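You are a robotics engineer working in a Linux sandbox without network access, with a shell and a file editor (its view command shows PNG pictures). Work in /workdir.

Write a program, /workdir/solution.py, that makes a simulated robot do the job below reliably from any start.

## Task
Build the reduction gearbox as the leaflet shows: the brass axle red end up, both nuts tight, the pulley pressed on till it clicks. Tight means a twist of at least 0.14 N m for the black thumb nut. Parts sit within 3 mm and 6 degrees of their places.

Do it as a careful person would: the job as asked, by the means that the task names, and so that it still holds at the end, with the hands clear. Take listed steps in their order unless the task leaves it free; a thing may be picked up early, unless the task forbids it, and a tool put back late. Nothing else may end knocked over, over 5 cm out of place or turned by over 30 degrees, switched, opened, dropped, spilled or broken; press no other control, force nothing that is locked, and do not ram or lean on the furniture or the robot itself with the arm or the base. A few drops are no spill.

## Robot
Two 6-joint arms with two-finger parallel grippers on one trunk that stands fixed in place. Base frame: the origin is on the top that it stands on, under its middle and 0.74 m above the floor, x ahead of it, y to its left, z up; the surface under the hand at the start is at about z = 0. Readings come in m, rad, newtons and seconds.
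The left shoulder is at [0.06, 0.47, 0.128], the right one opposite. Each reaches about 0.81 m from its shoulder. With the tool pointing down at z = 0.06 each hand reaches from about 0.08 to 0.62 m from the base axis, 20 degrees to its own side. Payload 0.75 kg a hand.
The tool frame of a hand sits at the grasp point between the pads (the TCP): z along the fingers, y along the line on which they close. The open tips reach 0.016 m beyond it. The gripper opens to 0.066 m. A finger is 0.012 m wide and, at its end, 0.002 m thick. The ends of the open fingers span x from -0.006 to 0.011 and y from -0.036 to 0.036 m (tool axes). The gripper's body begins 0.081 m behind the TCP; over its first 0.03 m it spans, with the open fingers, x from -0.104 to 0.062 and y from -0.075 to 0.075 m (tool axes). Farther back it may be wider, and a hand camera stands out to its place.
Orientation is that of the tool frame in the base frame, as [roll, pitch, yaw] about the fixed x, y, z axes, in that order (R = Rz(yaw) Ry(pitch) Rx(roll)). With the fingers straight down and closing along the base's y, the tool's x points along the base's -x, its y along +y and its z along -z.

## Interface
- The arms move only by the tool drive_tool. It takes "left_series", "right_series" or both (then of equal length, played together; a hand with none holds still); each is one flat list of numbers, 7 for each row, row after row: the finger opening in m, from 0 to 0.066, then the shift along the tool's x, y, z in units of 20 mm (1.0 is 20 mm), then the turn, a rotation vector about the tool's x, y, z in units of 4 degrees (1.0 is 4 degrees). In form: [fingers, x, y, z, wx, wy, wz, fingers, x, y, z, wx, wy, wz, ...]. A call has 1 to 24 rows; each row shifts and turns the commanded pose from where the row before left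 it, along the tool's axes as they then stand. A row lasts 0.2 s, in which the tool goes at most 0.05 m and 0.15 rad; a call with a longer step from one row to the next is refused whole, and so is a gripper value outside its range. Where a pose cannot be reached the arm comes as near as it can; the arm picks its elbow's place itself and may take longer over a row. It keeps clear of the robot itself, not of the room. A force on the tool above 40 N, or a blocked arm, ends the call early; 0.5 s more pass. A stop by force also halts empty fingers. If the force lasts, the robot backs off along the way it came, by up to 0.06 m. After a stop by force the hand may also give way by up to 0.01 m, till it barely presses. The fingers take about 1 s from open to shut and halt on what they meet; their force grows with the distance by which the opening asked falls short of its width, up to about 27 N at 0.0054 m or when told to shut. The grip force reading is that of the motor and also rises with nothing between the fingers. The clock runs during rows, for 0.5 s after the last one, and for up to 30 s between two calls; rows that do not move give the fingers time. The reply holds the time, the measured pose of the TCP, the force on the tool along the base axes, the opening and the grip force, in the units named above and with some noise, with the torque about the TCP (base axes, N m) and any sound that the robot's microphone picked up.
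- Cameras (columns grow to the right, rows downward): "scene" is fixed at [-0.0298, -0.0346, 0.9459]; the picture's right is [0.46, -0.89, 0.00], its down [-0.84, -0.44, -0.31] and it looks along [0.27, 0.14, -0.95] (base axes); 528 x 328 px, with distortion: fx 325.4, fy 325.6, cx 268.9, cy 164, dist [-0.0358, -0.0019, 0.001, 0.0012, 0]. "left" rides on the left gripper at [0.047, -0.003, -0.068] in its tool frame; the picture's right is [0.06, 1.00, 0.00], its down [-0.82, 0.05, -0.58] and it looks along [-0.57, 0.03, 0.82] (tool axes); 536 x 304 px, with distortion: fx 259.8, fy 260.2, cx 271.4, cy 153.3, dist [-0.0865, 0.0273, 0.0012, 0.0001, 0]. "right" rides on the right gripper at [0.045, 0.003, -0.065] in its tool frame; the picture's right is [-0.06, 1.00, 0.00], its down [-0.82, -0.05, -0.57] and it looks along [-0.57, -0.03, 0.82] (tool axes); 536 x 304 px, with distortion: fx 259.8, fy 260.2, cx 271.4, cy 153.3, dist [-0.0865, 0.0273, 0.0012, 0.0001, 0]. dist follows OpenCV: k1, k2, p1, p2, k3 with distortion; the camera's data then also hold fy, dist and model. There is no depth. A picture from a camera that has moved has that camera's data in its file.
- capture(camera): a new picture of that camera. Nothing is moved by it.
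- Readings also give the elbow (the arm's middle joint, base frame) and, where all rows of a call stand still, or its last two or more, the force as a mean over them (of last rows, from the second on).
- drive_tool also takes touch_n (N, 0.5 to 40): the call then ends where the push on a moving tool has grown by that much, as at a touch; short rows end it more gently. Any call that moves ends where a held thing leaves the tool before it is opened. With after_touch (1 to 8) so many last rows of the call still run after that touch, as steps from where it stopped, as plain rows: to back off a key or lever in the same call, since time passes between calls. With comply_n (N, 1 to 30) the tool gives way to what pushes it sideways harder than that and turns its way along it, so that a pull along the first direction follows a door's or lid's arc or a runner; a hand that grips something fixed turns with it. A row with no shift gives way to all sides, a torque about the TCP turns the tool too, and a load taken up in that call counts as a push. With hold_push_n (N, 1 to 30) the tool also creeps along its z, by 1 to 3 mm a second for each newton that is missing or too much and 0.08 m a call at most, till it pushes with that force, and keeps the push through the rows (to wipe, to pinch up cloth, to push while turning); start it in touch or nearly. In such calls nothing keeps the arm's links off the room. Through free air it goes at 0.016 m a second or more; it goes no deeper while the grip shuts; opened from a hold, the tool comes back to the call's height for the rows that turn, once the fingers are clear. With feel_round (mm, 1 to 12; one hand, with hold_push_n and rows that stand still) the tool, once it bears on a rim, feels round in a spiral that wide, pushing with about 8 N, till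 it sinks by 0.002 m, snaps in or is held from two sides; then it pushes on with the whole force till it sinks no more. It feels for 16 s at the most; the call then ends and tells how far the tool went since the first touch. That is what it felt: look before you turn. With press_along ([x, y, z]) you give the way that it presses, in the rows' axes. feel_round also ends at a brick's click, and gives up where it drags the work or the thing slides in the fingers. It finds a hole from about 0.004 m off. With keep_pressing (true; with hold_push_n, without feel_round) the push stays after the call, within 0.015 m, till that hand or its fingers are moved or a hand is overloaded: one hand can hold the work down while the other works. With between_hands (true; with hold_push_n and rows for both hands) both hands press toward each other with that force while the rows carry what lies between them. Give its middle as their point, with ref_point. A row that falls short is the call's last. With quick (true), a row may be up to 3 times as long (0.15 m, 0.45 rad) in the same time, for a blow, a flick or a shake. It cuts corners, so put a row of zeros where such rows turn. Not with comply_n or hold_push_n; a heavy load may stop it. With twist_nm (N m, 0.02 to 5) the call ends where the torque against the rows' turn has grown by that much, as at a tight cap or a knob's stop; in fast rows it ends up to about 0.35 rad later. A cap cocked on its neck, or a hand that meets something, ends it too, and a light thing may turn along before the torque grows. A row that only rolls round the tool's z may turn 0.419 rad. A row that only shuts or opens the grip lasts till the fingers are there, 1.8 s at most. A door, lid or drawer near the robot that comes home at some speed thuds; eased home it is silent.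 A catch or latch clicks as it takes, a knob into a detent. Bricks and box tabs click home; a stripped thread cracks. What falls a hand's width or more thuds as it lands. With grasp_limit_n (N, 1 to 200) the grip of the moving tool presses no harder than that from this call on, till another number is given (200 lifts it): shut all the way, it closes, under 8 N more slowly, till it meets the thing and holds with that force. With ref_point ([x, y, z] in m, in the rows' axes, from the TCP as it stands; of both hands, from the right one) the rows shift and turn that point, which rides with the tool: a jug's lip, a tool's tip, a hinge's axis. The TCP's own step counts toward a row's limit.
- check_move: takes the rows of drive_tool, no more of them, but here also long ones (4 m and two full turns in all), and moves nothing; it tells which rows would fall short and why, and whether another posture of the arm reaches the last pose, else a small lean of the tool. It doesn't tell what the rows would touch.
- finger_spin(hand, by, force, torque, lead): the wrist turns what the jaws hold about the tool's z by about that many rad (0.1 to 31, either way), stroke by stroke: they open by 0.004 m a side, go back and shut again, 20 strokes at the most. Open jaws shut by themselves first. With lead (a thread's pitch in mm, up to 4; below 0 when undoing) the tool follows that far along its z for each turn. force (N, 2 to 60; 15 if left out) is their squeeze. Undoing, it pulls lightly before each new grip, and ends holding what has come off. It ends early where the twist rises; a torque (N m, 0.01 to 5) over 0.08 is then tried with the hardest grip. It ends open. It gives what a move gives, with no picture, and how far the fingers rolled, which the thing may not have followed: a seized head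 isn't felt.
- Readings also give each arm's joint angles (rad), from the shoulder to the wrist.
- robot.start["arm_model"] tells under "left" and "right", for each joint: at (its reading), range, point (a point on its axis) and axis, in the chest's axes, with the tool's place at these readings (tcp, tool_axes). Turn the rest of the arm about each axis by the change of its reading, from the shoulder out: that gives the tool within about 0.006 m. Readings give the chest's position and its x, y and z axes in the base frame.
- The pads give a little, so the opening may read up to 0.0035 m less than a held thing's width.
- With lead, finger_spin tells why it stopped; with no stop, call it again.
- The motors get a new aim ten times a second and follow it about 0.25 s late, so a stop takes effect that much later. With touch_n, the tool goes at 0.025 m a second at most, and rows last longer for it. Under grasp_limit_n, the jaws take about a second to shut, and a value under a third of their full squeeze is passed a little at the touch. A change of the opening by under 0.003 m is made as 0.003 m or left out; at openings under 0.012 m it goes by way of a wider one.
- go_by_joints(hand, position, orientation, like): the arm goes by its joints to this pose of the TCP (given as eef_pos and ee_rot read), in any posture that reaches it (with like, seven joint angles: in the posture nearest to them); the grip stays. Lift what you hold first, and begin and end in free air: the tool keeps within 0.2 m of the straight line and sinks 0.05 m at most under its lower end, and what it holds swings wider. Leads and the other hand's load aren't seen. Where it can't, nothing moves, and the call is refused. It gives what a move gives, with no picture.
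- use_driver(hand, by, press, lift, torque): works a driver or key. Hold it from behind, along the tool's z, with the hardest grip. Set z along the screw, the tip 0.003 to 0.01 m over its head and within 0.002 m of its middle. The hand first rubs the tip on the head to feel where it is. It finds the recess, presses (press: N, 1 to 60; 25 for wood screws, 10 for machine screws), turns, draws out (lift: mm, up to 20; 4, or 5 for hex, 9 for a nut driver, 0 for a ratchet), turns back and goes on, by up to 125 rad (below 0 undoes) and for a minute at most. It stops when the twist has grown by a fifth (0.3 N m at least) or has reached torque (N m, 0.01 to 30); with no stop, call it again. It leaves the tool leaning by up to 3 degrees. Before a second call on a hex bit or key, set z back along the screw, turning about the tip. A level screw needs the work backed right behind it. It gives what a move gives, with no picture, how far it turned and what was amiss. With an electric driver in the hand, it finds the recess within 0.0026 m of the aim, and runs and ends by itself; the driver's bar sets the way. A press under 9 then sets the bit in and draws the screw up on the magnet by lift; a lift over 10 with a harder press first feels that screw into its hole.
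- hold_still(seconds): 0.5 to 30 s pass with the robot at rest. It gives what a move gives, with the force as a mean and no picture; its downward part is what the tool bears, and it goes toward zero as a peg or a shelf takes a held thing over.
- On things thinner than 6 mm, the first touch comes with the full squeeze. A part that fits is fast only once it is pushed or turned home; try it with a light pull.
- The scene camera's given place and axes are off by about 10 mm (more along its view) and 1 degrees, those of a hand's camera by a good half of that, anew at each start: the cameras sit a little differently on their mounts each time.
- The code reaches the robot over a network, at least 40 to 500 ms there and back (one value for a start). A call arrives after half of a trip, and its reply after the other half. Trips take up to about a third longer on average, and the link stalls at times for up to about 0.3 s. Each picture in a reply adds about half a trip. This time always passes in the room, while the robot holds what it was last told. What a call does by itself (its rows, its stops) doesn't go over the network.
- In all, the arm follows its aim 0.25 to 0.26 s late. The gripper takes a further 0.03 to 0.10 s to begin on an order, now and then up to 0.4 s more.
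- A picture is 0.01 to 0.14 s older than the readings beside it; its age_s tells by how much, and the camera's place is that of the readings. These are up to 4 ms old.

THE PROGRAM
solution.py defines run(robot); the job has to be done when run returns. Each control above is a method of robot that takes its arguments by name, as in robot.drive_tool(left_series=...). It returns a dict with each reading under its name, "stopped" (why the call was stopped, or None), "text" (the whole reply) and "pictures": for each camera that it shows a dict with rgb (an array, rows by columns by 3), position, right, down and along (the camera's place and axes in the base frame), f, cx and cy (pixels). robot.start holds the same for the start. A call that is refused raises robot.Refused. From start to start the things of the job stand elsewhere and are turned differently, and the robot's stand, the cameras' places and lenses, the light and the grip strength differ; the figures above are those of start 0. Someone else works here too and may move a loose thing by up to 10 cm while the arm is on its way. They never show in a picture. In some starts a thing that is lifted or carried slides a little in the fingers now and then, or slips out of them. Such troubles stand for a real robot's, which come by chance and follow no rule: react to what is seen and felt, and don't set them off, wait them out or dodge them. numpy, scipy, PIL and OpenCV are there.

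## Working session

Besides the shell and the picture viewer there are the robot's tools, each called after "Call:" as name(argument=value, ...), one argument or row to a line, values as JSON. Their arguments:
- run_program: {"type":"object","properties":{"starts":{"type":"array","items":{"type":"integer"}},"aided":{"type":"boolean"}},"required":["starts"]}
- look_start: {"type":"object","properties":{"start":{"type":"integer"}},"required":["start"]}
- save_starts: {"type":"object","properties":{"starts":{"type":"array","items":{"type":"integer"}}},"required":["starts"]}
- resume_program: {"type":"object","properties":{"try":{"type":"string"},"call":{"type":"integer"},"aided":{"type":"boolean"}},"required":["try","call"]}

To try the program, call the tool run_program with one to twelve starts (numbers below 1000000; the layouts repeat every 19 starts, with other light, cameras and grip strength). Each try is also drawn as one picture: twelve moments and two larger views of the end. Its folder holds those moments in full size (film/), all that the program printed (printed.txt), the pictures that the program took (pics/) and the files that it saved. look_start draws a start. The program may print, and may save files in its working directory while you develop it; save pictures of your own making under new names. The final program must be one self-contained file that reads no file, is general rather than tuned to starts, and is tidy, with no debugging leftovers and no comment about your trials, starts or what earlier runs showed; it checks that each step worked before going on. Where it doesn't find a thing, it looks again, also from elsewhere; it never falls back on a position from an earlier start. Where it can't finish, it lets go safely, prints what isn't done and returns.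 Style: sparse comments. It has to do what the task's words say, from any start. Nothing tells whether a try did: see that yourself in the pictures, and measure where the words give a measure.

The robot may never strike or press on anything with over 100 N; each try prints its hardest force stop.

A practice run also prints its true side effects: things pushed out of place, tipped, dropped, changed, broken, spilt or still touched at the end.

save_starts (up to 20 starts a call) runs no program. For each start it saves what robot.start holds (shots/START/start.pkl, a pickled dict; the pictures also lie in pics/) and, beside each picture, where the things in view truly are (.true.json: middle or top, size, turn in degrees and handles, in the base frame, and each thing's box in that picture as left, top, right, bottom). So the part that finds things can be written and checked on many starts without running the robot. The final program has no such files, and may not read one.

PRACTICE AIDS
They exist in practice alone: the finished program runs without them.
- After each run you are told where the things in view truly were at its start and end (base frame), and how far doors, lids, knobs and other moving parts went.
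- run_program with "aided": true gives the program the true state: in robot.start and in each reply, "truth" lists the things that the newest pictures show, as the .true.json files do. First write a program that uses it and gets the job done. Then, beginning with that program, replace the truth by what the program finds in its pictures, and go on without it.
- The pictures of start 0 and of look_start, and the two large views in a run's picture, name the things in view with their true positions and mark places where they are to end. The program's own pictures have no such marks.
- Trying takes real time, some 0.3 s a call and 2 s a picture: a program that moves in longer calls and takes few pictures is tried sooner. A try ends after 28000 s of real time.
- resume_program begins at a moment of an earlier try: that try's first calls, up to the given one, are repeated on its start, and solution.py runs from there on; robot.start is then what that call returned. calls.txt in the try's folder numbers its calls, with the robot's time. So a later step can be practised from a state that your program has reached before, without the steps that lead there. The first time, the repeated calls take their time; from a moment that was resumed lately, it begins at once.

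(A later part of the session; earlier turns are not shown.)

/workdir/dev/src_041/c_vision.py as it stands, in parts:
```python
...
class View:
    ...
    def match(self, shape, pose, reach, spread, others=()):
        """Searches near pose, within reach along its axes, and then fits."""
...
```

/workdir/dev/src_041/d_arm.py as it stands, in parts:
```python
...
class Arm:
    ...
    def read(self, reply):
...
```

View /tmp/a.png

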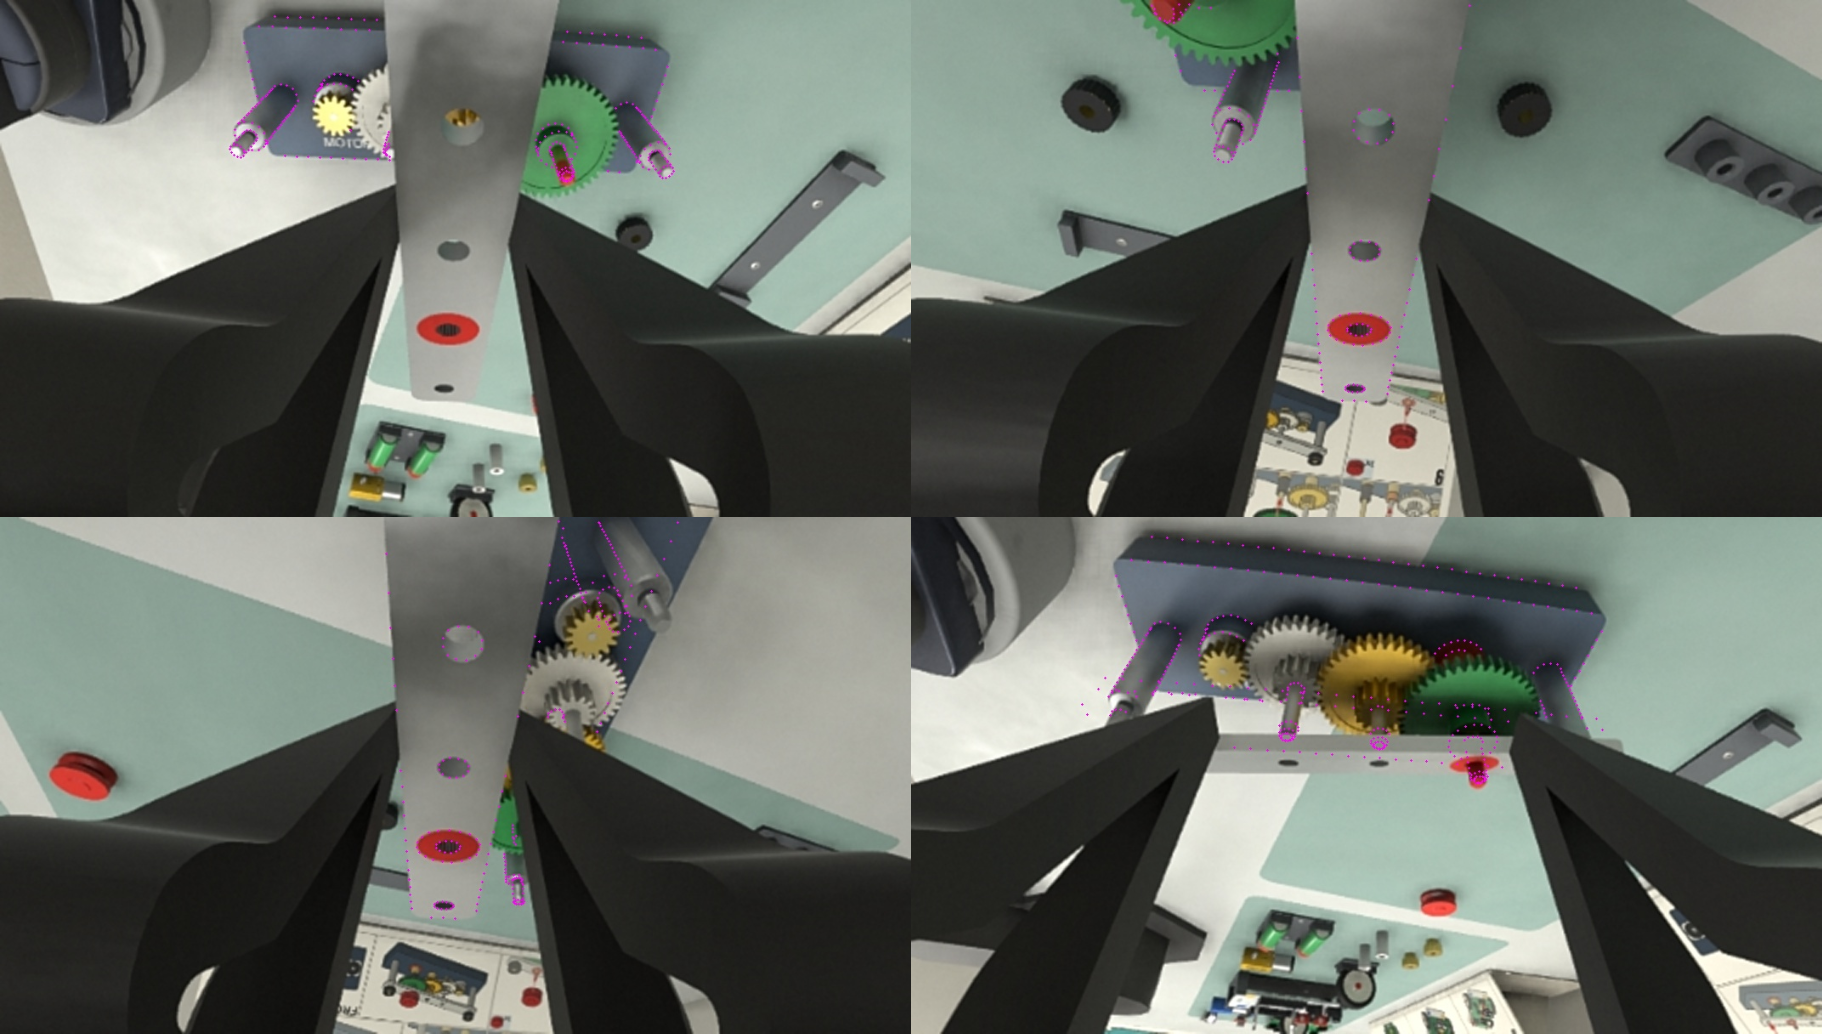

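```bash
cd /workdir && for s in 40 42 43; do echo == $s; grep -B3 -A4 TROUBLE runs/041_start$s/printed.txt | grep -v -E 'settled|^[a-z]' | sed 's/np.float64//g; s/array//g' | cut -c1-190; done; echo; for d in runs/02[68]_start* runs/03[13]_start*; do awk '/=== plan Step\(kind=.bridge/{f=1} /=== plan Step\(kind=.thumb/{f=0} f' $d/printed.txt | grep -E 'bear|inspect' | awk -v d=$d '/bear/{z=$0; sub(/\].*$/,"",z); l=$0} /inspect/{if(l){split(l,a,"[][]"); n=split(a[4],b," "); printf "%s:%s ", substr(d,6,13), b[n]}; l=""}'; done
```

```text
== 40
[554] sees thumb nut 0.11 1.00 [-3.3  2.3 -0.1  0.   0.1  0. ] in tool [ 2.8 -2.7 38.8] true [174, 26] foot 0 tilt 0
[554] TROUBLE the thumb nut is not where it was 
[560] search thumb nut [((0.68), 'lying thumb nut', ([402., -57.,   0.]), 1.49), ((0.49), 'lying thumb nut', ([264., -42.,  22.]), -0.3)] true [174, 26] foot 0 tilt 0
[563] search thumb nut [((0.47), 'lying thumb nut', ([408., -55.,   0.]), 1.56)] true [174, 26] foot 0 tilt 0
[567] search thumb nut [((0.63), 'thumb nut', ([511.,  28.,   0.]), 0.08)] true [174, 26] foot 0 tilt 0
[571] search thumb nut [] true [174, 26] foot 0 tilt 0
== 42
[80] sees motor 0.29 1.00 [-0.6  0.1 -0.6  0.   0.3  8.1] in tool [ 1.3 -0.1 64. ] true [101, 159] foot 0 tilt 0
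[80] TROUBLE the motor is not where it was 
[86] search motor [((0.52), 'motor', ([ 361., -384.,    0.]), -0.01), ((0.46), 'motor', ([ 361., -437.,    0.]), -0.09)] true [101, 159] foot 0 tilt 0
[89] search motor [] true [101, 159] foot 0 tilt 0
[93] search motor [((0.46), 'motor', ([ 358., -437.,    0.]), 0.26)] true [101, 159] foot 0 tilt 0
[97] search motor [] true [101, 159] foot 0 tilt 0
--
[376] === plan Step(kind='long collar', x=42.2, seat=34, low=34, mouth=88) long collar 3.93 left lean 16.00 [-1.3  0.   2.3  0.   0.5 -0. ]
[378] sees long collar 0.00 0.00 [0. 0. 0. 0. 0. 0.] in tool [ 36.6   1.5 127.6] true [146, 146] foot 0 tilt 0
[378] TROUBLE the long collar is not where it was 
[384] search long collar [((0.85), 'long collar', ([146., 147.,   0.]), 0.0), ((0.65), 'lying long collar', ([150., 422.,   0.]), 0.8)] true [146, 146] foot 0 tilt 0
[387] search long collar [((0.81), 'long collar', ([147., 147.,   0.]), 0.0), ((0.73), 'long collar', ([147., 147.,   0.]), 0.0), ((0.54), 'lying long collar', ([  7., -44.,   0.]), 0.69), (
[391] search long collar [((0.82), 'long collar', ([146., 147.,   0.]), 0.0), ((0.74), 'long collar', ([147., 148.,   0.]), 0.0), ((0.57), 'lying long collar', ([-137.,   41.,    0.]), 0.42)
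[391] === plan Step(kind='long collar', x=42.2, seat=34, low=34, mouth=88) long collar 3.94 left lean 16.00 [-1.3  0.   2.3 -0.2  0.5  0.4]
--
[861] sees pulley 0.13 1.00 [ 5.7  3.7  0.3  0.1 -0.1  0. ] in tool [-3.8  3.1 41.8] true [401, -210] foot 0 tilt 0
[861] TROUBLE the pulley is not where it was 
[867] search pulley [((0.97), 'pulley', ([ 404., -209.,    0.]), -0.0)] true [401, -210] foot 0 tilt 0
[870] search pulley [((0.92), 'pulley', ([ 402., -208.,    0.]), -0.0), ((0.82), 'pulley', ([ 402., -209.,    0.]), -0.01)] true [401, -210] foot 0 tilt 0
[874] search pulley [((0.95), 'pulley', ([ 403., -208.,    0.]), -0.0), ((0.86), 'pulley', ([ 403., -208.,    0.]), -0.01)] true [401, -210] foot 0 tilt 0
[874] === plan Step(kind='pulley', x=42.2, seat=77, low=77, mouth=88) pulley 0.03 right lean 0.00 [ 0.7  0.4  1.7 -0.   1.  -0.9]
== 43
[482] sees bridge plate 0.93 0.80 [-0.2 -0.1  0.8  0.  -0.1 -0. ] in tool [ 3.4  0.9 17.9] true [415, 0] foot 12 tilt 0
[483] shut 23.40 33.30 [ 0.2  0.1 -0.1]
[484] TROUBLE the part slipped out of the fingers ['stopped in row 6 (left hand): the held thing left the tool; the commanded pose is now the measured one']
[490] search bridge plate [((0.9), 'bridge plate', ([415.,  -1.,  12.]), -1.53), ((0.89), 'bridge plate', ([415.,  -1.,   0.]), -1.54)] true [415, -1] foot 12 tilt 0
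[492] search bridge plate [((0.95), 'bridge plate', ([415.,  -1.,  12.]), -1.53), ((0.93), 'bridge plate', ([415.,  -1.,   0.]), -1.53), ((0.85), 'bridge plate', ([415.,  -1.,  12.]), -1.53)
[494] search bridge plate [((0.83), 'bridge plate', ([414.,  -1.,  12.]), -1.53), ((0.82), 'bridge plate', ([415.,  -1.,   0.]), -1.54), ((0.75), 'bridge plate', ([414.,  -1.,  12.]), -1.53)
[494] === plan Step(kind='bridge plate', x=0, seat=67, low=67, mouth=88) bridge plate 4.40 left lean -16.00 [-0.8  0.8  1.1 -0.3  1.1 -2.3]

028_start0:67.5 028_start4:68.1 028_start9:68.5 031_start1:68.5 031_start10:68.3 031_start11:68. 031_start12:65.3 031_start2:67.1 031_start5:68.8 031_start6:67.4 031_start7:67.8 031_start8:68.1 033_start22:66. 033_start32:67.2 033_start33:67.6 033_start34:68.2 033_start35:68.5 033_start36:67. 033_start37:68.2 
```

```bash
cd /workdir && grep -E 'sees motor|=== plan Step\(kind=.motor' runs/041_start42/printed.txt | cut -c1-190; cat runs/0[34]*_start*/printed.txt | grep -E 'sees motor' | awk '{print $4}' | sort -n | head -20 | tr '\n' ' '; python - <<'EOF'
import cv2,numpy as np,re
ns=[int(re.match(r'\[(\d+)',l)[1]) for l in open('/workdir/runs/041_start42/printed.txt') if 'sees motor' in l][:4]
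ims=[cv2.imread(f'/workdir/runs/041_start42/v{n:04d}.jpg') for n in ns]
ims=[cv2.resize(i,None,fx=.85,fy=.85) for i in ims]
cv2.imwrite('/tmp/a.png',np.vstack([np.hstack(ims[:2]),np.hstack(ims[2:])]))
EOF
```

```text
[74] === plan Step(kind='motor', x=-55.0, seat=6, low=15.5, mouth=22) motor 2.69 right lean 0.00 [ 0.3  0.1  2.2 -0.   0.9  0.1]
[77] sees motor 0.39 1.00 [ 6.7 -0.7  0.1  0.  -0.3 -1.1] in tool [ -3.   -2.8 130.1] true [101, 159] foot 0 tilt 0
[80] sees motor 0.29 1.00 [-0.6  0.1 -0.6  0.   0.3  8.1] in tool [ 1.3 -0.1 64. ] true [101, 159] foot 0 tilt 0
[194] === plan Step(kind='motor', x=-55.0, seat=6, low=15.5, mouth=22) motor 2.70 left lean 0.00 [-1.4  0.1  2.2 -0.   0.9  0.1]
[197] sees motor 0.67 1.00 [ 0.4 -0.2 -0.5  0.   0.  -0.5] in tool [  1.8   1.5 130.3] true [101, 159] foot 0 tilt 0
[200] sees motor 0.63 1.00 [ 0.8 -0.1 -0.4 -0.4 -0.3  0.3] in tool [ 1.3  2.7 65.3] true [101, 159] foot 0 tilt 0
[202] sees motor 0.68 1.00 [ 0.6  0.1 -1.  -0.3 -0.4  0.2] in tool [ 1.2  1.2 32. ] true [101, 159] foot 0 tilt 0
[205] sees motor 0.66 1.00 [-0.4  0.3 -0.7 -0.2 -0.1 -0.1] in tool [ 2.5  0.3 26.9] true [101, 159] foot 0 tilt 0
0.00 0.29 0.39 0.45 0.47 0.48 0.49 0.49 0.49 0.49 0.50 0.51 0.51 0.52 0.53 0.53 0.53 0.53 0.54 0.55 
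```

View /tmp/a.png

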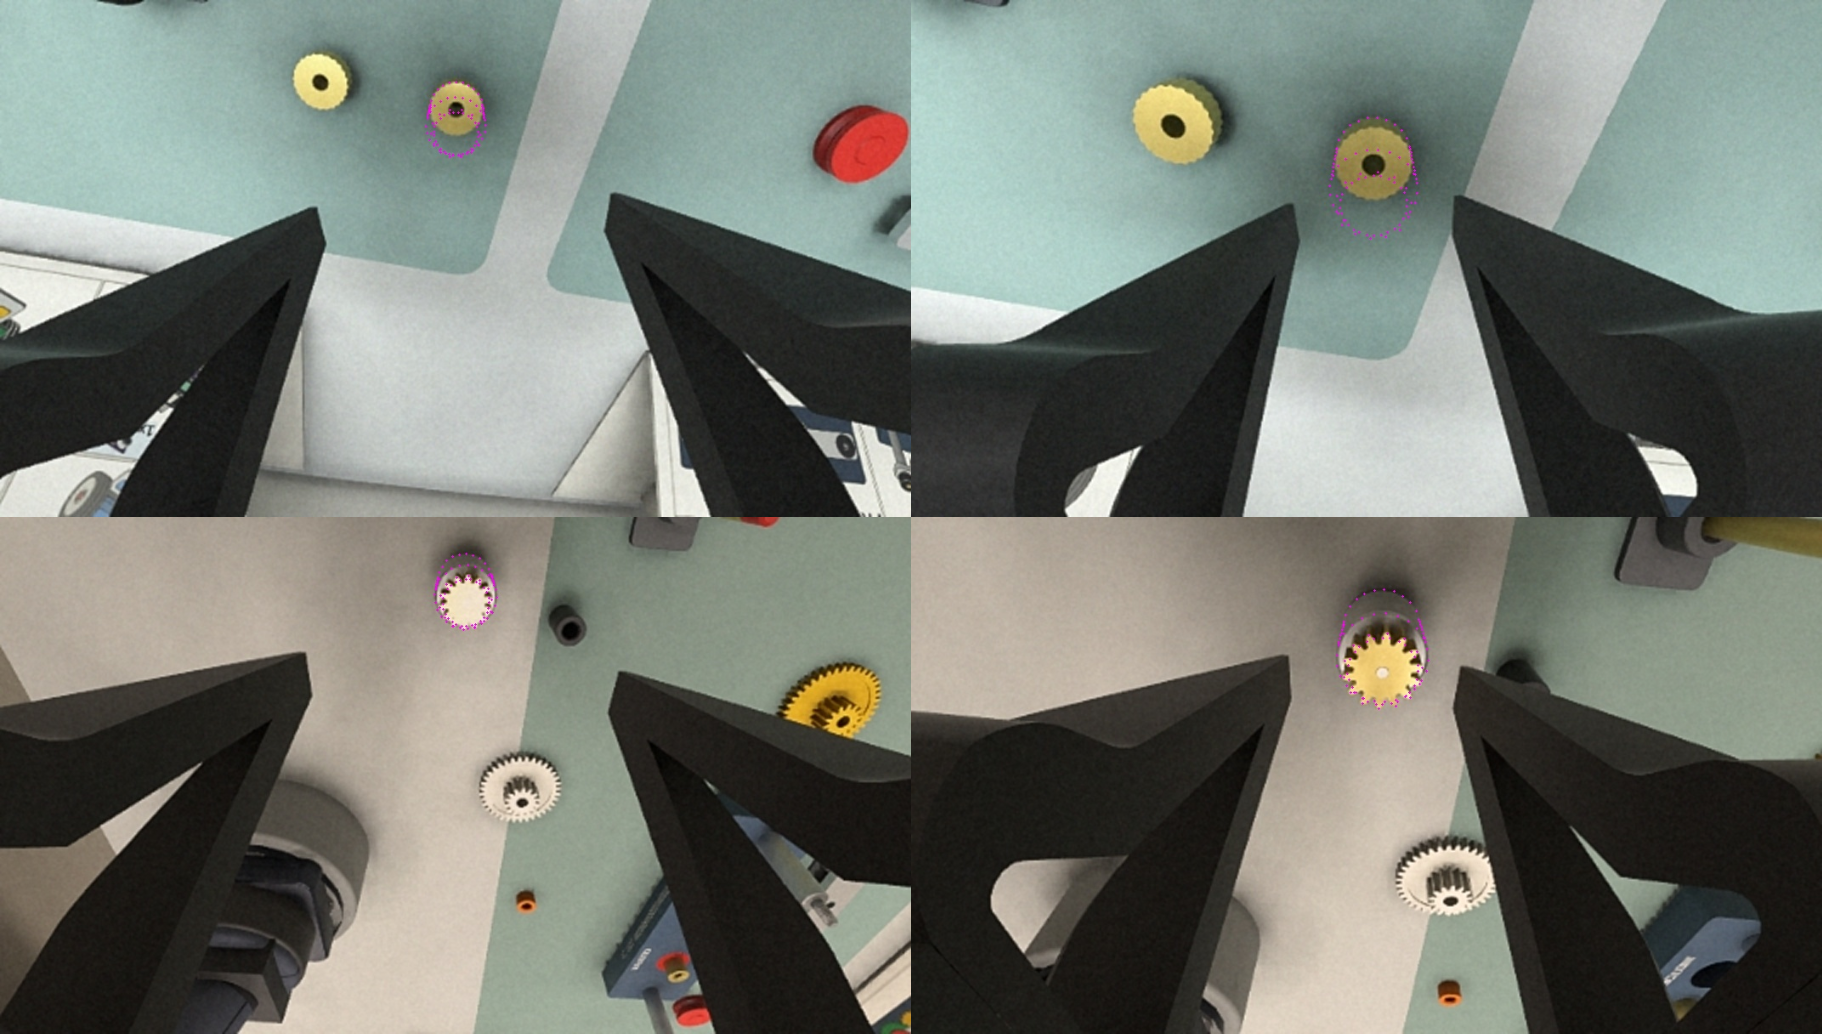

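```bash
cd /workdir && python - <<'EOF'
import re,glob,collections,numpy as np
S=collections.defaultdict(list)
for f in sorted(glob.glob('runs/0[34]*/printed.txt')):
    L=open(f).read().split('\n')
    found=[re.match(r'\[\d+\]\s+found ([a-z ]+) \[\s*([-\d.]+)\s+([-\d.]+)\s*\] (\d+)',l) for l in L if ' found ' in l]
    found=[m for m in found if m]
    weak=[(m[1],round(float(m[2])),round(float(m[3])),int(m[4])) for m in found if 'axle' not in m[1] and (int(m[4])<2 or float(m[3])<-300)]
    if found: print(f[5:17],weak)
    for l in L:
        m=re.match(r'\[\d+\] sees ([a-z ]+) ([\d.]+) ([\d.]+) .* in tool \[(.*?)\] true (.*)',l)
        if m: S[m[1],'far' if float(m[4].split()[2])>100 else 'near'].append(float(m[2]))
for k in sorted(S): print(k,len(S[k]),sorted(S[k])[:9])
EOF
```

```text
031_start1/p [('green gear', 136, 285, 1)]
031_start10/ []
031_start11/ []
031_start12/ [('green gear', 132, 235, 1)]
031_start2/p [('yellow gear', 164, 238, 1)]
031_start5/p []
031_start6/p []
031_start7/p []
031_start8/p []
033_start22/ []
033_start29/ []
033_start32/ []
033_start33/ []
033_start34/ [('green gear', 418, 276, 1)]
033_start35/ []
033_start36/ []
033_start37/ [('rack', 237, 290, 1)]
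041_start40/ []
041_start41/ [('motor', 262, 392, 1)]
041_start42/ [('thumb nut', 233, -340, 2), ('motor', 359, -382, 1)]
041_start43/ []
041_start44/ []
041_start45/ []
041_start46/ []
041_start47/ []
('brass axle', 'far') 25 [0.7, 0.74, 0.75, 0.75, 0.75, 0.76, 0.76, 0.77, 0.77]
('brass axle', 'near') 75 [0.72, 0.72, 0.74, 0.75, 0.76, 0.76, 0.76, 0.77, 0.77]
('bridge plate', 'far') 28 [0.92, 0.94, 0.95, 0.95, 0.96, 0.96, 0.96, 0.97, 0.97]
('bridge plate', 'near') 84 [0.83, 0.84, 0.84, 0.84, 0.84, 0.85, 0.86, 0.86, 0.87]
('green gear', 'far') 27 [0.35, 0.36, 0.38, 0.41, 0.5, 0.6, 0.61, 0.63, 0.63]
('green gear', 'near') 81 [0.48, 0.49, 0.5, 0.51, 0.58, 0.58, 0.63, 0.63, 0.63]
('long collar', 'far') 26 [0.0, 0.73, 0.74, 0.76, 0.78, 0.81, 0.81, 0.81, 0.82]
('long collar', 'near') 75 [0.66, 0.69, 0.72, 0.72, 0.73, 0.73, 0.74, 0.75, 0.75]
('lying pulley', 'far') 8 [0.77, 0.78, 0.82, 0.86, 0.87, 0.88, 0.9, 0.91]
('lying pulley', 'near') 24 [0.73, 0.73, 0.74, 0.78, 0.79, 0.79, 0.8, 0.81, 0.85]
('lying steel axle', 'far') 4 [0.25, 0.33, 0.56, 0.69]
('lying steel axle', 'near') 5 [0.22, 0.58, 0.82, 0.82, 0.83]
('lying thumb nut', 'far') 3 [0.73, 0.74, 0.91]
('lying thumb nut', 'near') 9 [0.69, 0.7, 0.73, 0.77, 0.77, 0.78, 0.88, 0.89, 0.9]
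('motor', 'far') 44 [0.39, 0.45, 0.47, 0.49, 0.51, 0.52, 0.54, 0.55, 0.56]
('motor', 'near') 125 [0.0, 0.29, 0.48, 0.49, 0.49, 0.49, 0.5, 0.51, 0.53]
('pulley', 'far') 35 [0.87, 0.87, 0.89, 0.9, 0.91, 0.92, 0.92, 0.92, 0.92]
('pulley', 'near') 98 [0.06, 0.13, 0.71, 0.79, 0.79, 0.8, 0.8, 0.8, 0.8]
('short collar', 'far') 25 [0.88, 0.88, 0.89, 0.9, 0.92, 0.92, 0.92, 0.92, 0.93]
('short collar', 'near') 75 [0.72, 0.72, 0.73, 0.74, 0.75, 0.75, 0.75, 0.77, 0.77]
('steel axle', 'far') 50 [0.52, 0.53, 0.55, 0.56, 0.59, 0.59, 0.6, 0.61, 0.63]
('steel axle', 'near') 150 [0.59, 0.6, 0.6, 0.63, 0.65, 0.68, 0.68, 0.69, 0.69]
('thumb nut', 'far') 63 [0.68, 0.7, 0.7, 0.72, 0.72, 0.73, 0.73, 0.74, 0.74]
('thumb nut', 'near') 184 [0.11, 0.6, 0.62, 0.63, 0.65, 0.66, 0.67, 0.67, 0.67]
('upturned pulley', 'far') 1 [0.93]
('upturned pulley', 'near') 3 [0.85, 0.85, 0.85]
('upturned thumb nut', 'far') 1 [0.79]
('upturned thumb nut', 'near') 3 [0.8, 0.83, 0.89]
('upturned white gear', 'far') 14 [0.3, 0.3, 0.33, 0.36, 0.36, 0.39, 0.53, 0.56, 0.6]
('upturned white gear', 'near') 36 [0.92, 0.93, 0.94, 0.95, 0.95, 0.95, 0.96, 0.96, 0.96]
('white gear', 'far') 33 [0.36, 0.37, 0.38, 0.39, 0.39, 0.4, 0.41, 0.42, 0.42]
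('white gear', 'near') 93 [0.02, 0.07, 0.32, 0.87, 0.91, 0.92, 0.93, 0.94, 0.94]
('yellow gear', 'far') 28 [0.4, 0.41, 0.41, 0.41, 0.46, 0.46, 0.48, 0.51, 0.56]
('yellow gear', 'near') 82 [0.03, 0.9, 0.9, 0.91, 0.92, 0.92, 0.92, 0.92, 0.93]
```

```bash
cd /workdir && grep -H -E 'sees (green gear 0\.(4|5[0-9])|white gear 0\.32)' runs/0[34]*/printed.txt | cut -c6-170; grep -c . /dev/null; for d in runs/03[13]_start* runs/041_start*; do awk -v d=$d '/found/{n=$0; sub(/.*\] /,"",n); if(n==0 && $0 !~ /axle/) print d, $0}' $d/printed.txt; done; grep -h -E 'found motor' runs/03[13]_start*/printed.txt runs/041*/printed.txt | awk '{printf "%s ", $NF}'; grep -n -i 'search' runs/033_start22/printed.txt | head -3 | cut -c1-200; sed -n 1,22p runs/033_start22/printed.txt | cut -c1-150
```

```text
031_start10/printed.txt:[519] sees green gear 0.41 1.00 [-0.7  2.3 -0.9  0.2  0.1 -0.8] in tool [  6.4   3.5 133.1] true [365, 113] foot 0 tilt 0
031_start6/printed.txt:[466] sees green gear 0.51 0.77 [ 0.5  0.9  0.7  0.1 -0.2  1.8] in tool [ 3.4  0.3 25.4] true [444, 393] foot 0 tilt 0
033_start36/printed.txt:[473] sees green gear 0.50 0.85 [-0.2 -0.5  0.  -0.2  0.1 -2.6] in tool [  4.8  -0.2 131.6] true [321, 256] foot 0 tilt 0
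036_start22/printed.txt:[849] sees white gear 0.32 0.83 [ 0.1  0.5 -0.7 -0.1  0.1  5.7] in tool [ 2.9  0.1 44.6] true None
037_start22/printed.txt:[687] sees green gear 0.50 0.83 [-1.   1.2 -0.  -0.   0.1  1.8] in tool [ 3.3 -0.8 44.3] true [295, 72] foot 0 tilt 0
041_start43/printed.txt:[428] sees green gear 0.58 0.83 [ 0.1  0.4 -0.5 -0.   0.1 -0. ] in tool [ 1.2  1.4 40.2] true [443, 345] foot 0 tilt 0
041_start43/printed.txt:[430] sees green gear 0.48 0.79 [ 0.1  1.  -0.1  0.3 -0.2  1.7] in tool [ 2.2  1.9 29.7] true [443, 345] foot 0 tilt 0
041_start43/printed.txt:[432] sees green gear 0.49 0.78 [-0.  -0.1 -0.5  0.3 -0.  -0. ] in tool [ 2.4  1.5 26.1] true [443, 345] foot 0 tilt 0
041_start47/printed.txt:[454] sees green gear 0.58 0.82 [ 0.   0.7  0.2  0.3 -0.1  0.7] in tool [ 2.9  1.8 41.8] true [401, 270] foot 0 tilt 0
0
5 4 4 8 2 8 8 9 7 2 4 4 7 6 4 5 2 2 1 1 11 9 8 7 4 [72] calib right [-0.2 -0.  -0.1  0.2  1.3  2.2  0.  -0.  -0.  -0.  -0.  -0.1] [ 0.   0.3 -1.3 -0.1  0.   0. ]
[72] calib left [-1.   0.4 -0.1  2.6  1.1 -2.9 -0.  -0.   0.1  0.1  0.1 -0. ] [-0.4 -0.5 -1.3  0.2 -0.1 -0. ]
[72]   found bed [170.7  11.8] 14
[72]   found bridge plate [411.1   0.5] 6
[72]   found rack [226.6 285.7] 3
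[72]   found green gear [314.2 211.9] 5
[72]   found yellow gear [455.5 149.5] 7
[72]   found pulley [ 349.1 -225.5] 3
[72]   found white gear [ 280.7 -164.2] 3
[72]   found thumb nut [308.7 -33.2] 11
[72]   found thumb nut [242.3 146.5] 9
[72]   found short collar [469.3 -28.8] 4
[72]   found long collar [205.4 -92.8] 11
[72]   found motor [262.4 391.9] 2
[72]   found steel axle [226.7 323.7] 0
[72]   found steel axle [226.6 285.7] 0
[72]   found brass axle [226.4 247.7] 0
[128] === plan Step(kind='motor', x=-55.0, seat=6, low=15.5, mouth=22) motor 0.10 left lean 0.00 [-0.4 -0.2  2.5 -0.   0.8 -0.1]
[132] sees motor 0.63 1.00 [-0.7  2.2  0.  -0.   0.  -0. ] in tool [  2.9   1.5 128.6] true [266, 392] foot 0 tilt 0
[134] settled 0 [ 1.7 -1.1  1.3] [ 0.8 -0.1 -0.5]
[135] sees motor 0.64 1.00 [-0.5 -1.1  0.1  0.1  0.2  3.2] in tool [ 4.4 -0.7 65.7] true [266, 392] foot 0 tilt 0
[136] settled 0 [ 0.2 -0.4 -0.1] [0.4 0.2 1. ]
```

```bash
cd /workdir && wc -l src/*.py && cat build.sh && sed -n 1,330p src/g_job.py
```

```text
    91 src/a_geo.py
   204 src/b_shapes.py
   333 src/c_vision.py
   261 src/d_arm.py
    52 src/e_calib.py
   179 src/f_world.py
  1005 src/g_job.py
  2125 total
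#!/bin/bash
# build.sh final | build.sh [try call [extra.py]]
cd /workdir
if [ "$1" = final ]; then cat src/*.py | grep -v '# dev$' > solution.py
else cat src/*.py dev/log.py $3 > solution.py; [ -n "$2" ] && echo "RESUME=('$1',$2)" >> solution.py; fi
python -m py_compile solution.py && wc -l solution.py


# ---------------------------------------------------------------- moving and looking

CRUISE = 112.
PARKED = 210, 0, 0, 220
YAWS = np.radians(np.arange(0, 360, 15))


class Scout:
    """Moves the hands about the table and finds the things on it."""

    def __init__(self, robot):
        self.robot = robot
        self.arms = [Arm(robot, side) for side in ('right', 'left')]
        self.room = Room(self.arms)
        self.views = []
        self.bed = self.load = self.hold = None

    def move(self, T, step=30.):
        self.follow(self.arm.line(T, step))

    def follow(self, path, learn=True):
        if not self.arm.track(path, learn):
            raise Trouble(f'the {self.arm.side} hand was stopped: {self.arm.reply["stopped"]}')

    def bulk(self, T):
        """Points on the hand and on its load."""
        load = [apply(self.hold, self.load.shape.points)] if self.load else []
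        return apply(T, np.vstack([*hand_points(round(self.arm.gap)), *load]))

    def raised(self, T, height=CRUISE):
        return shift(0, 0, max(0, height - self.bulk(T)[:, 2].min())) @ T

    def hazard(self, q):
        """By how much the arm and its load come nearer to anything than they should on their way."""
        T = self.arm.pose(q)
        points = self.bulk(T)
        margins = self.room.margins(self.arm, T, round(self.arm.gap), [self.load])
        return max(0, 12 - min(self.room.clearance(points, [self.load]), points[:, 2].min()), -margins.min(),
                   5 * (T[2, 3] < 125 and self.arm.cramped(T)))

    def travel(self, T):
        """Goes over everything to T. A load stays close above the table as far as its way is open."""
        arm = self.arm
        if self.load and self.bulk(arm.pose())[:, 2].min() < 60:
            path = arm.line(frame(T[:3, :3], (*T[:2, 3], arm.pose()[2, 3])), 25)
            free = list(itertools.takewhile(lambda q: not self.hazard(q), path))
            if len(free) > 2 or len(free) == len(path):
                self.follow(free)
            if len(free) == len(path):
                return self.move(T, 20)
        start, end = self.raised(arm.pose()), self.raised(T)
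        if start[2, 3] > arm.pose()[2, 3] + 5:
            self.move(start, 20)
        best = np.inf, None
        for bow in range(0, 200, 30):
            path = arm.line(end, 35, bow=bow)
            best = min(best, (sum(self.hazard(q) ** 2 for q in path[:-1]) + bow / 3, path), key=lambda route: route[0])
            if best[0] <= bow / 3 + 10:
                break
        trace('  route', bow, best[0], self.hazard(best[1][-1])) if bow or self.hazard(best[1][-1]) else None  # dev
        self.follow(best[1])
        if end[2, 3] > T[2, 3]:
            self.move(T, 20)

    def settle(self, T, tolerance):
        """Brings the fingertips close to their place at T."""
        arm, tips = self.arm, np.array([0, 0, TIP])
        self.move(T, 10)
        for attempt in range(4):
            miss = apply(arm.pose(), tips) - apply(T, tips)
            if norm(miss * [1, 1, 0.5]) < tolerance or norm(arm.force) > 12 or attempt == 3:
                break
            self.follow([arm.finely(T, tips, 1.5)], learn=norm(miss) < 6 and apply(T, tips)[2] > 2)
        trace('settled', attempt, miss, self.arm.force)  # dev
        if norm(miss) > tolerance + 6 or norm(arm.force) > 12:
            raise Trouble(f'the {arm.side} hand does not get to its place')

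    def park(self):
        self.travel(self.arm.polar(*PARKED))

    def use(self, arm):
        if arm is not self.arm:
            self.park()
            self.arm = arm

    def look(self):
        view = self.arm.look()
        if self.load:
            self.load.pose = view.tool @ self.hold
        return view

    def lookout(self, arm, point, distance, yaws, lean, aheads):
        """The best (cost, pose) for a look at a point that lies so far beyond the hand and to its camera's side."""
        poses = []
        for yaw, tried, ahead in itertools.product(yaws, (-25, -15, -5, 5, 15), aheads):
            R = tool_down(yaw, radians(tried))
            poses.append((abs(tried - lean) / 10 + abs(ahead - aheads[0]) / 50 + abs(wrap(yaw - yaws[0], pi)),
                          frame(R, point - R @ [ahead, 0, distance])))
        return self.room.best_pose(arm, poses, round(arm.gap), [self.load])

    def look_at(self, point, distance, yaws, lean=0., aheads=(-20,), arms=(), limit=30.):
        """A picture of a point by the handiest of these arms, or None where it is out of reach."""
        cost, T, arm = min(((*self.lookout(arm, point, distance, yaws, lean, aheads), arm) for arm in arms or [self.arm]),
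                           key=lambda option: option[0] + 2 * (option[2] is not self.arm))
        if cost > limit:
            return None
        self.use(arm)
        self.travel(self.raised(T) if self.load else T)
        return self.look()

    @staticmethod
    def doubt(view, pose, times):
        return ON_TABLE + own_axes(view.arm.wobble(view.q), pose) * times ** 2

    # ------------------------------------------------------------ the survey

    def sweep(self, arms, height):
        for arm in arms:
            for spot in SURVEY:
                self.use(arm)
                try:
                    self.travel(arm.polar(*spot, height))
                except Trouble:
                    continue
                yield self.look()

    def survey(self):
        """Calibrates both arms and their cameras, and maps the table."""
        for self.arm in self.arms[::-1]:
            self.arm.sync()
            self.arm.mount = View(self.robot.start['pictures'][self.arm.side], self.arm).fit_mount()[0]
            self.move(self.arm.polar(*PARKED), 40)
        for height in (200, 245):
            self.views += self.sweep(self.arms, height)
            sightings = self.make_map()
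            if all(len(self.room.all(kind)) == count for kind, count in LOOSE.items()):
                break
        if not self.room.all('rack'):
            raise Impasse('the bed, the bridge plate or the rack was not found')
        bridge, rack = self.room.all('bridge plate') + self.room.all('rack')
        self.room.furnish(bridge)
        axles = {x: Thing(kind, rack.pose @ shift(x, 0, 4)) for x, kind in SLOTS.items()}
        self.room.things += axles.values()
        for arm in self.arms[::-1]:
            self.use(arm)
            target = min(self.bed, bridge, key=lambda thing: norm(thing.pose[:3, 3] - arm.shoulder) - 60 * (thing is self.bed))
            sightings += self.circle_round(target.pose[:3, 3])
        self.calibrate(sightings)
        for x, axle in axles.items():
            axle.pose = axle.home = rack.pose @ shift(x, 0, 4)
        for kind, count in LOOSE.items():
            for _ in range(count - len(self.room.all(kind))):
                self.room.things.append(Thing(kind, self.bed.pose))
                self.room.things[-1].lost = True
        for arm in self.arms: trace('calib', arm.side, np.degrees(arm.errors), untwist(arm.offset) * [1, 1, 1, 57, 57, 57])  # dev
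        for thing in self.room.things: trace('  found', thing.kind, thing.pose[:2, 3], sum(s[1] is thing for s in sightings))  # dev

    def calibrate(self, sightings):
        calibrate(sightings)
        for view in self.views:
            view.prepare()

    def make_map(self):
        for arm in self.arms:
            own = [view.fit_mount() for view in self.views[::2] if view.arm is arm]
            twists = [untwist(mount @ inv(arm.mount)) for mount, fit in own if fit.support > 0.85]
            arm.mount = twist(np.median(twists or [np.zeros(6)], 0)) @ arm.mount
        for view in self.views:
            view.prepare()
        beds, bridges = gather(self.views, 'bed', 0, 8, 0.6), gather(self.views, 'bridge plate', REST_HEIGHT, 8, 0.6)
        if not beds or not bridges:
            return []
        self.bed = beds[0][0]
        self.room.things, sightings = [self.bed, bridges[0][0]], beds[0][1] + bridges[0][1]
        self.calibrate(sightings)
        for kind, count in LOOSE.items():
            for thing, seen in gather(self.views, kind, 0, 1.5, 0.5, self.room.things)[:count]:
                self.room.things.append(thing)
                sightings += seen
        self.calibrate(sightings)
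        return sightings

    def circle_round(self, point):
        """Looks at a place with the wrist turned several ways."""
        outward, sightings = atan2(*(point - self.arm.shoulder)[1::-1]), []
        for turn, lean in ((-130, -10), (-70, 5), (0, 15), (70, -15), (130, 0)):
            try:
                view = self.look_at(point, 140, [outward + radians(turn)], lean, (20, -15, 55), limit=8)
            except Trouble:
                continue
            for thing in self.room.things if view else []:
                others = self.room.near(thing)
                if thing.shape.paint and norm(thing.pose[:3, 3] - view.eye) < 350 \
                        and view.outline(thing.shape, thing.pose, others)[1] > (0.9 if thing.shape.round else 0.4):
                    fit = view.match(thing.shape, thing.pose, (7, 7, 0), self.doubt(view, thing.pose, 5), others)
                    if fit.support > 0.6:
                        sightings.append((view, thing, fit))
        return sightings

    # ------------------------------------------------------------ things that are gone from their places

    def find(self, thing):
        """Looks for a thing round the place where it was last seen, then all over the table, and then again less strictly."""
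        arms = [self.arm] if self.load else sorted(self.arms, key=lambda arm: arm is not self.arm)
        hints = [(thing.kind, thing.home)] if 'axle' in thing.kind else []
        for height, least in ((190, 1.25 * (thing.shape.radius < 40)), (150, 0)):
            tried = []
            nearby = (self.look_at(thing.pose[:3, 3] + [x, y, 0], height, YAWS[::2] + pi / 2 * bool(y), arms=arms)
                      for x, y in ((0, 0), (-70, 0), (70, 0), (0, -70), (0, 70)))
            for view in filter(None, itertools.chain(nearby, self.sweep(arms, height + 10))):
                for _, form, pose in self.candidates(view, thing, hints)[:2]:
                    if all(apart(pose, other) > 12 for other in tried):
                        tried.append(pose)
                        if self.examine(thing, form, pose, arms, least):
                            return
        raise Impasse(f'the {thing.kind} was not found')

    def candidates(self, view, thing, hints):
        """Where and how a thing may be, by a picture and by (form, pose) hints: (merit, form, pose), the best first."""
        known, found = self.room.known(thing), []
        if thing is self.bed:
            hints = [*hints, ('bed', view.hunt(thing.shape, level(thing.pose, 0), 100, known))]
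        for form, pose in hints:
            if view.outline(thing.shaped(form), pose, known)[1] > 0.5:
                fit = view.match(thing.shaped(form), pose, (4, 4, 0), self.doubt(view, pose, 1.5), known)
                found.append((0.9 * fit.support, form, level(fit.pose, pose[2, 3])))
        floors = {'bed': [0], 'bridge plate': [0, REST_HEIGHT]}.get(thing.kind, [0, BED_HEIGHT])
        for form, floor in itertools.product([way + thing.kind for way in ('', 'lying ', 'upturned ')], floors):
            if form not in SHAPES or not SHAPES[form].paint:
                continue
            for merit, fit in sight(view, thing.shaped(form), floor, 1.5, known, 5):
                pose = level(fit.pose, floor)
                borne = self.bed.covers(level(pose, 10)) if floor == BED_HEIGHT else pose[0, 3] < self.room.leaflet
                if merit > 0.42 and borne and not any(other.covers(pose) for other in known) \
                        and (form == thing.kind or self.earlier(SHAPES[form], pose) < 0.7 * fit.support):
                    found.append((merit, form, pose))
        found = sorted((item for item in found if item[0] > 0.42), key=lambda item: -item[0])
        trace('search', thing.kind, [(round(m, 2), f, p[:3, 3].round(), round(heading(p), 2)) for m, f, p in found], 'true', true_of(thing.kind, thing.pose), view=view, fits=[(SHAPES[f], p, known) for m, f, p in found])  # dev
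        return found

    def earlier(self, shape, pose):
        """How well a shape fits that place in the survey's pictures, from before anything was dropped."""
        views = sorted((view for view in self.views if view.outline(shape, pose, ())[1] > 0.8),
                       key=lambda view: norm(view.eye - pose[:3, 3]))
        return np.median([view.match(shape, pose, (3, 3, 0), self.doubt(view, pose, 1.5)).support
                          for view in views[:3]] or [0])

    def examine(self, thing, form, place, arms, least):
        """Takes close looks at a place from several sides; the thing is there if two of them agree and are good enough."""
        seen, pairs = [], []
        for turn in (pi / 2, pi / 4, 0):
            view = self.look_at(place[:3, 3], 110 + thing.shape.radius / 2, YAWS[::2] + heading(place) + turn, arms=arms)
            new = self.candidates(view, thing, [(form, place)]) if view else []
            pairs += [(a[0] + b[0], *max(a, b, key=lambda item: item[0])[1:]) for a in new for b in seen
                      if a[1] == b[1] and norm(a[2][:3, 3] - b[2][:3, 3]) < 6 and a[0] + b[0] > least]
            seen += new
            if any(merit > 1.4 for merit, _, _ in pairs) or not seen and turn < pi / 2:
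                break
        if pairs:
            thing.become(*max(pairs, key=lambda pair: pair[0])[1:])
        return bool(pairs)


# ---------------------------------------------------------------- taking and laying down

class Grip(NamedTuple):
    """How a part is held: its width there, the heights of the fingertips and of the grip's top, and where along it."""
    width: float
    tips: float
    top: float
    along: float = 0.


class Step(NamedTuple):
    """A part's place along the bed, and its foot's height when seated, when let go and when it first meets the bed."""
    kind: str
    x: float
    seat: float
    low: float
    mouth: float


GRIPS = {'motor': Grip(24, 8, 27), 'steel axle': Grip(6, 26, 48), 'brass axle': Grip(6, 28, 50),
         'long collar': Grip(13, 3, 18), 'short collar': Grip(13, 1.2, 9), 'white gear': Grip(18, 7.2, 16),
         'yellow gear': Grip(18, 7.2, 16), 'green gear': Grip(16, 7.2, 14), 'bridge plate': Grip(24, -2, 6),
         'thumb nut': Grip(22, 2.5, 12), 'pulley': Grip(34, 2, 14),
         'lying motor': Grip(24, 3, 21, 1), 'lying steel axle': Grip(6, -0.7, 6, 8), 'lying brass axle': Grip(6, -0.7, 6, 4),
         'lying long collar': Grip(13, 0.5, 12, 2), 'lying short collar': Grip(13, 0.5, 12),
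         'lying thumb nut': Grip(22, 3, 19), 'lying pulley': Grip(34, 8, 26),
         'upturned white gear': Grip(43.2, 5, 20), 'upturned yellow gear': Grip(48, 5, 20),
         'upturned green gear': Grip(52.8, 3, 18), 'upturned thumb nut': Grip(22, 0.5, 9), 'upturned pulley': Grip(34, 1, 14)}
STEPS = [Step('motor', POCKET, 6, 15.5, 22), Step('steel axle', FIRST, 22, 22, 34), Step('steel axle', MIDDLE, 22, 22, 34),
         Step('brass axle', OUTPUT, 22, 22, 34), Step('long collar', OUTPUT, 34, 34, 88),
         Step('short collar', MIDDLE, 34, 34, 76), Step('white gear', FIRST, 34, 34, 76),
         Step('yellow gear', MIDDLE, 43, 43, 76), Step('green gear', OUTPUT, 52, 52, 88), Step('bridge plate', 0, 67, 67, 88),
         Step('thumb nut', POSTS[0], 73, 78, 81), Step('thumb nut', POSTS[1], 73, 78, 81), Step('pulley', OUTPUT, 77, 77, 88)]
TWO_WAY = 'steel axle', 'long collar', 'short collar'
AWKWARD = 8.
STEEP = radians(25)


def attitude(T):
    """The yaw and lean of a tool that points about downward."""
    return atan2(T[1, 1], T[0, 1]) - pi / 2, atan2(-T[2, 0], -T[2, 2])


def slant(hold):
    """The angle between a held part's axis and the fingers."""
    return atan2(-hold[0, 2], -hold[2, 2])


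def tilted(hold, angle, pivot):
    return shift(*pivot) @ frame(rot(0, angle, 0)) @ inv(shift(*pivot)) @ hold


def opening(part):
    return min(OPEN, GRIPS[part.form].width + 12)


def grasp_pose(form, pose, yaw, lean):
    """The tool's pose that holds a part which is at pose."""
    grip, R = GRIPS[form], tool_down(yaw, lean)
    tips = grip.tips if form.startswith('lying') else max(grip.tips, 1.2 - pose[2, 3])
    pad = R @ [0 if form == 'thumb nut' else 2, 0, TIP - (grip.top - tips) / 2]
    lowest = min((R @ [x, 0, TIP])[2] for x in (-3, 9))
    return frame(R, (*(apply(pose, [grip.along, 0, 0]) - pad)[:2], pose[2, 3] + tips - lowest))
```

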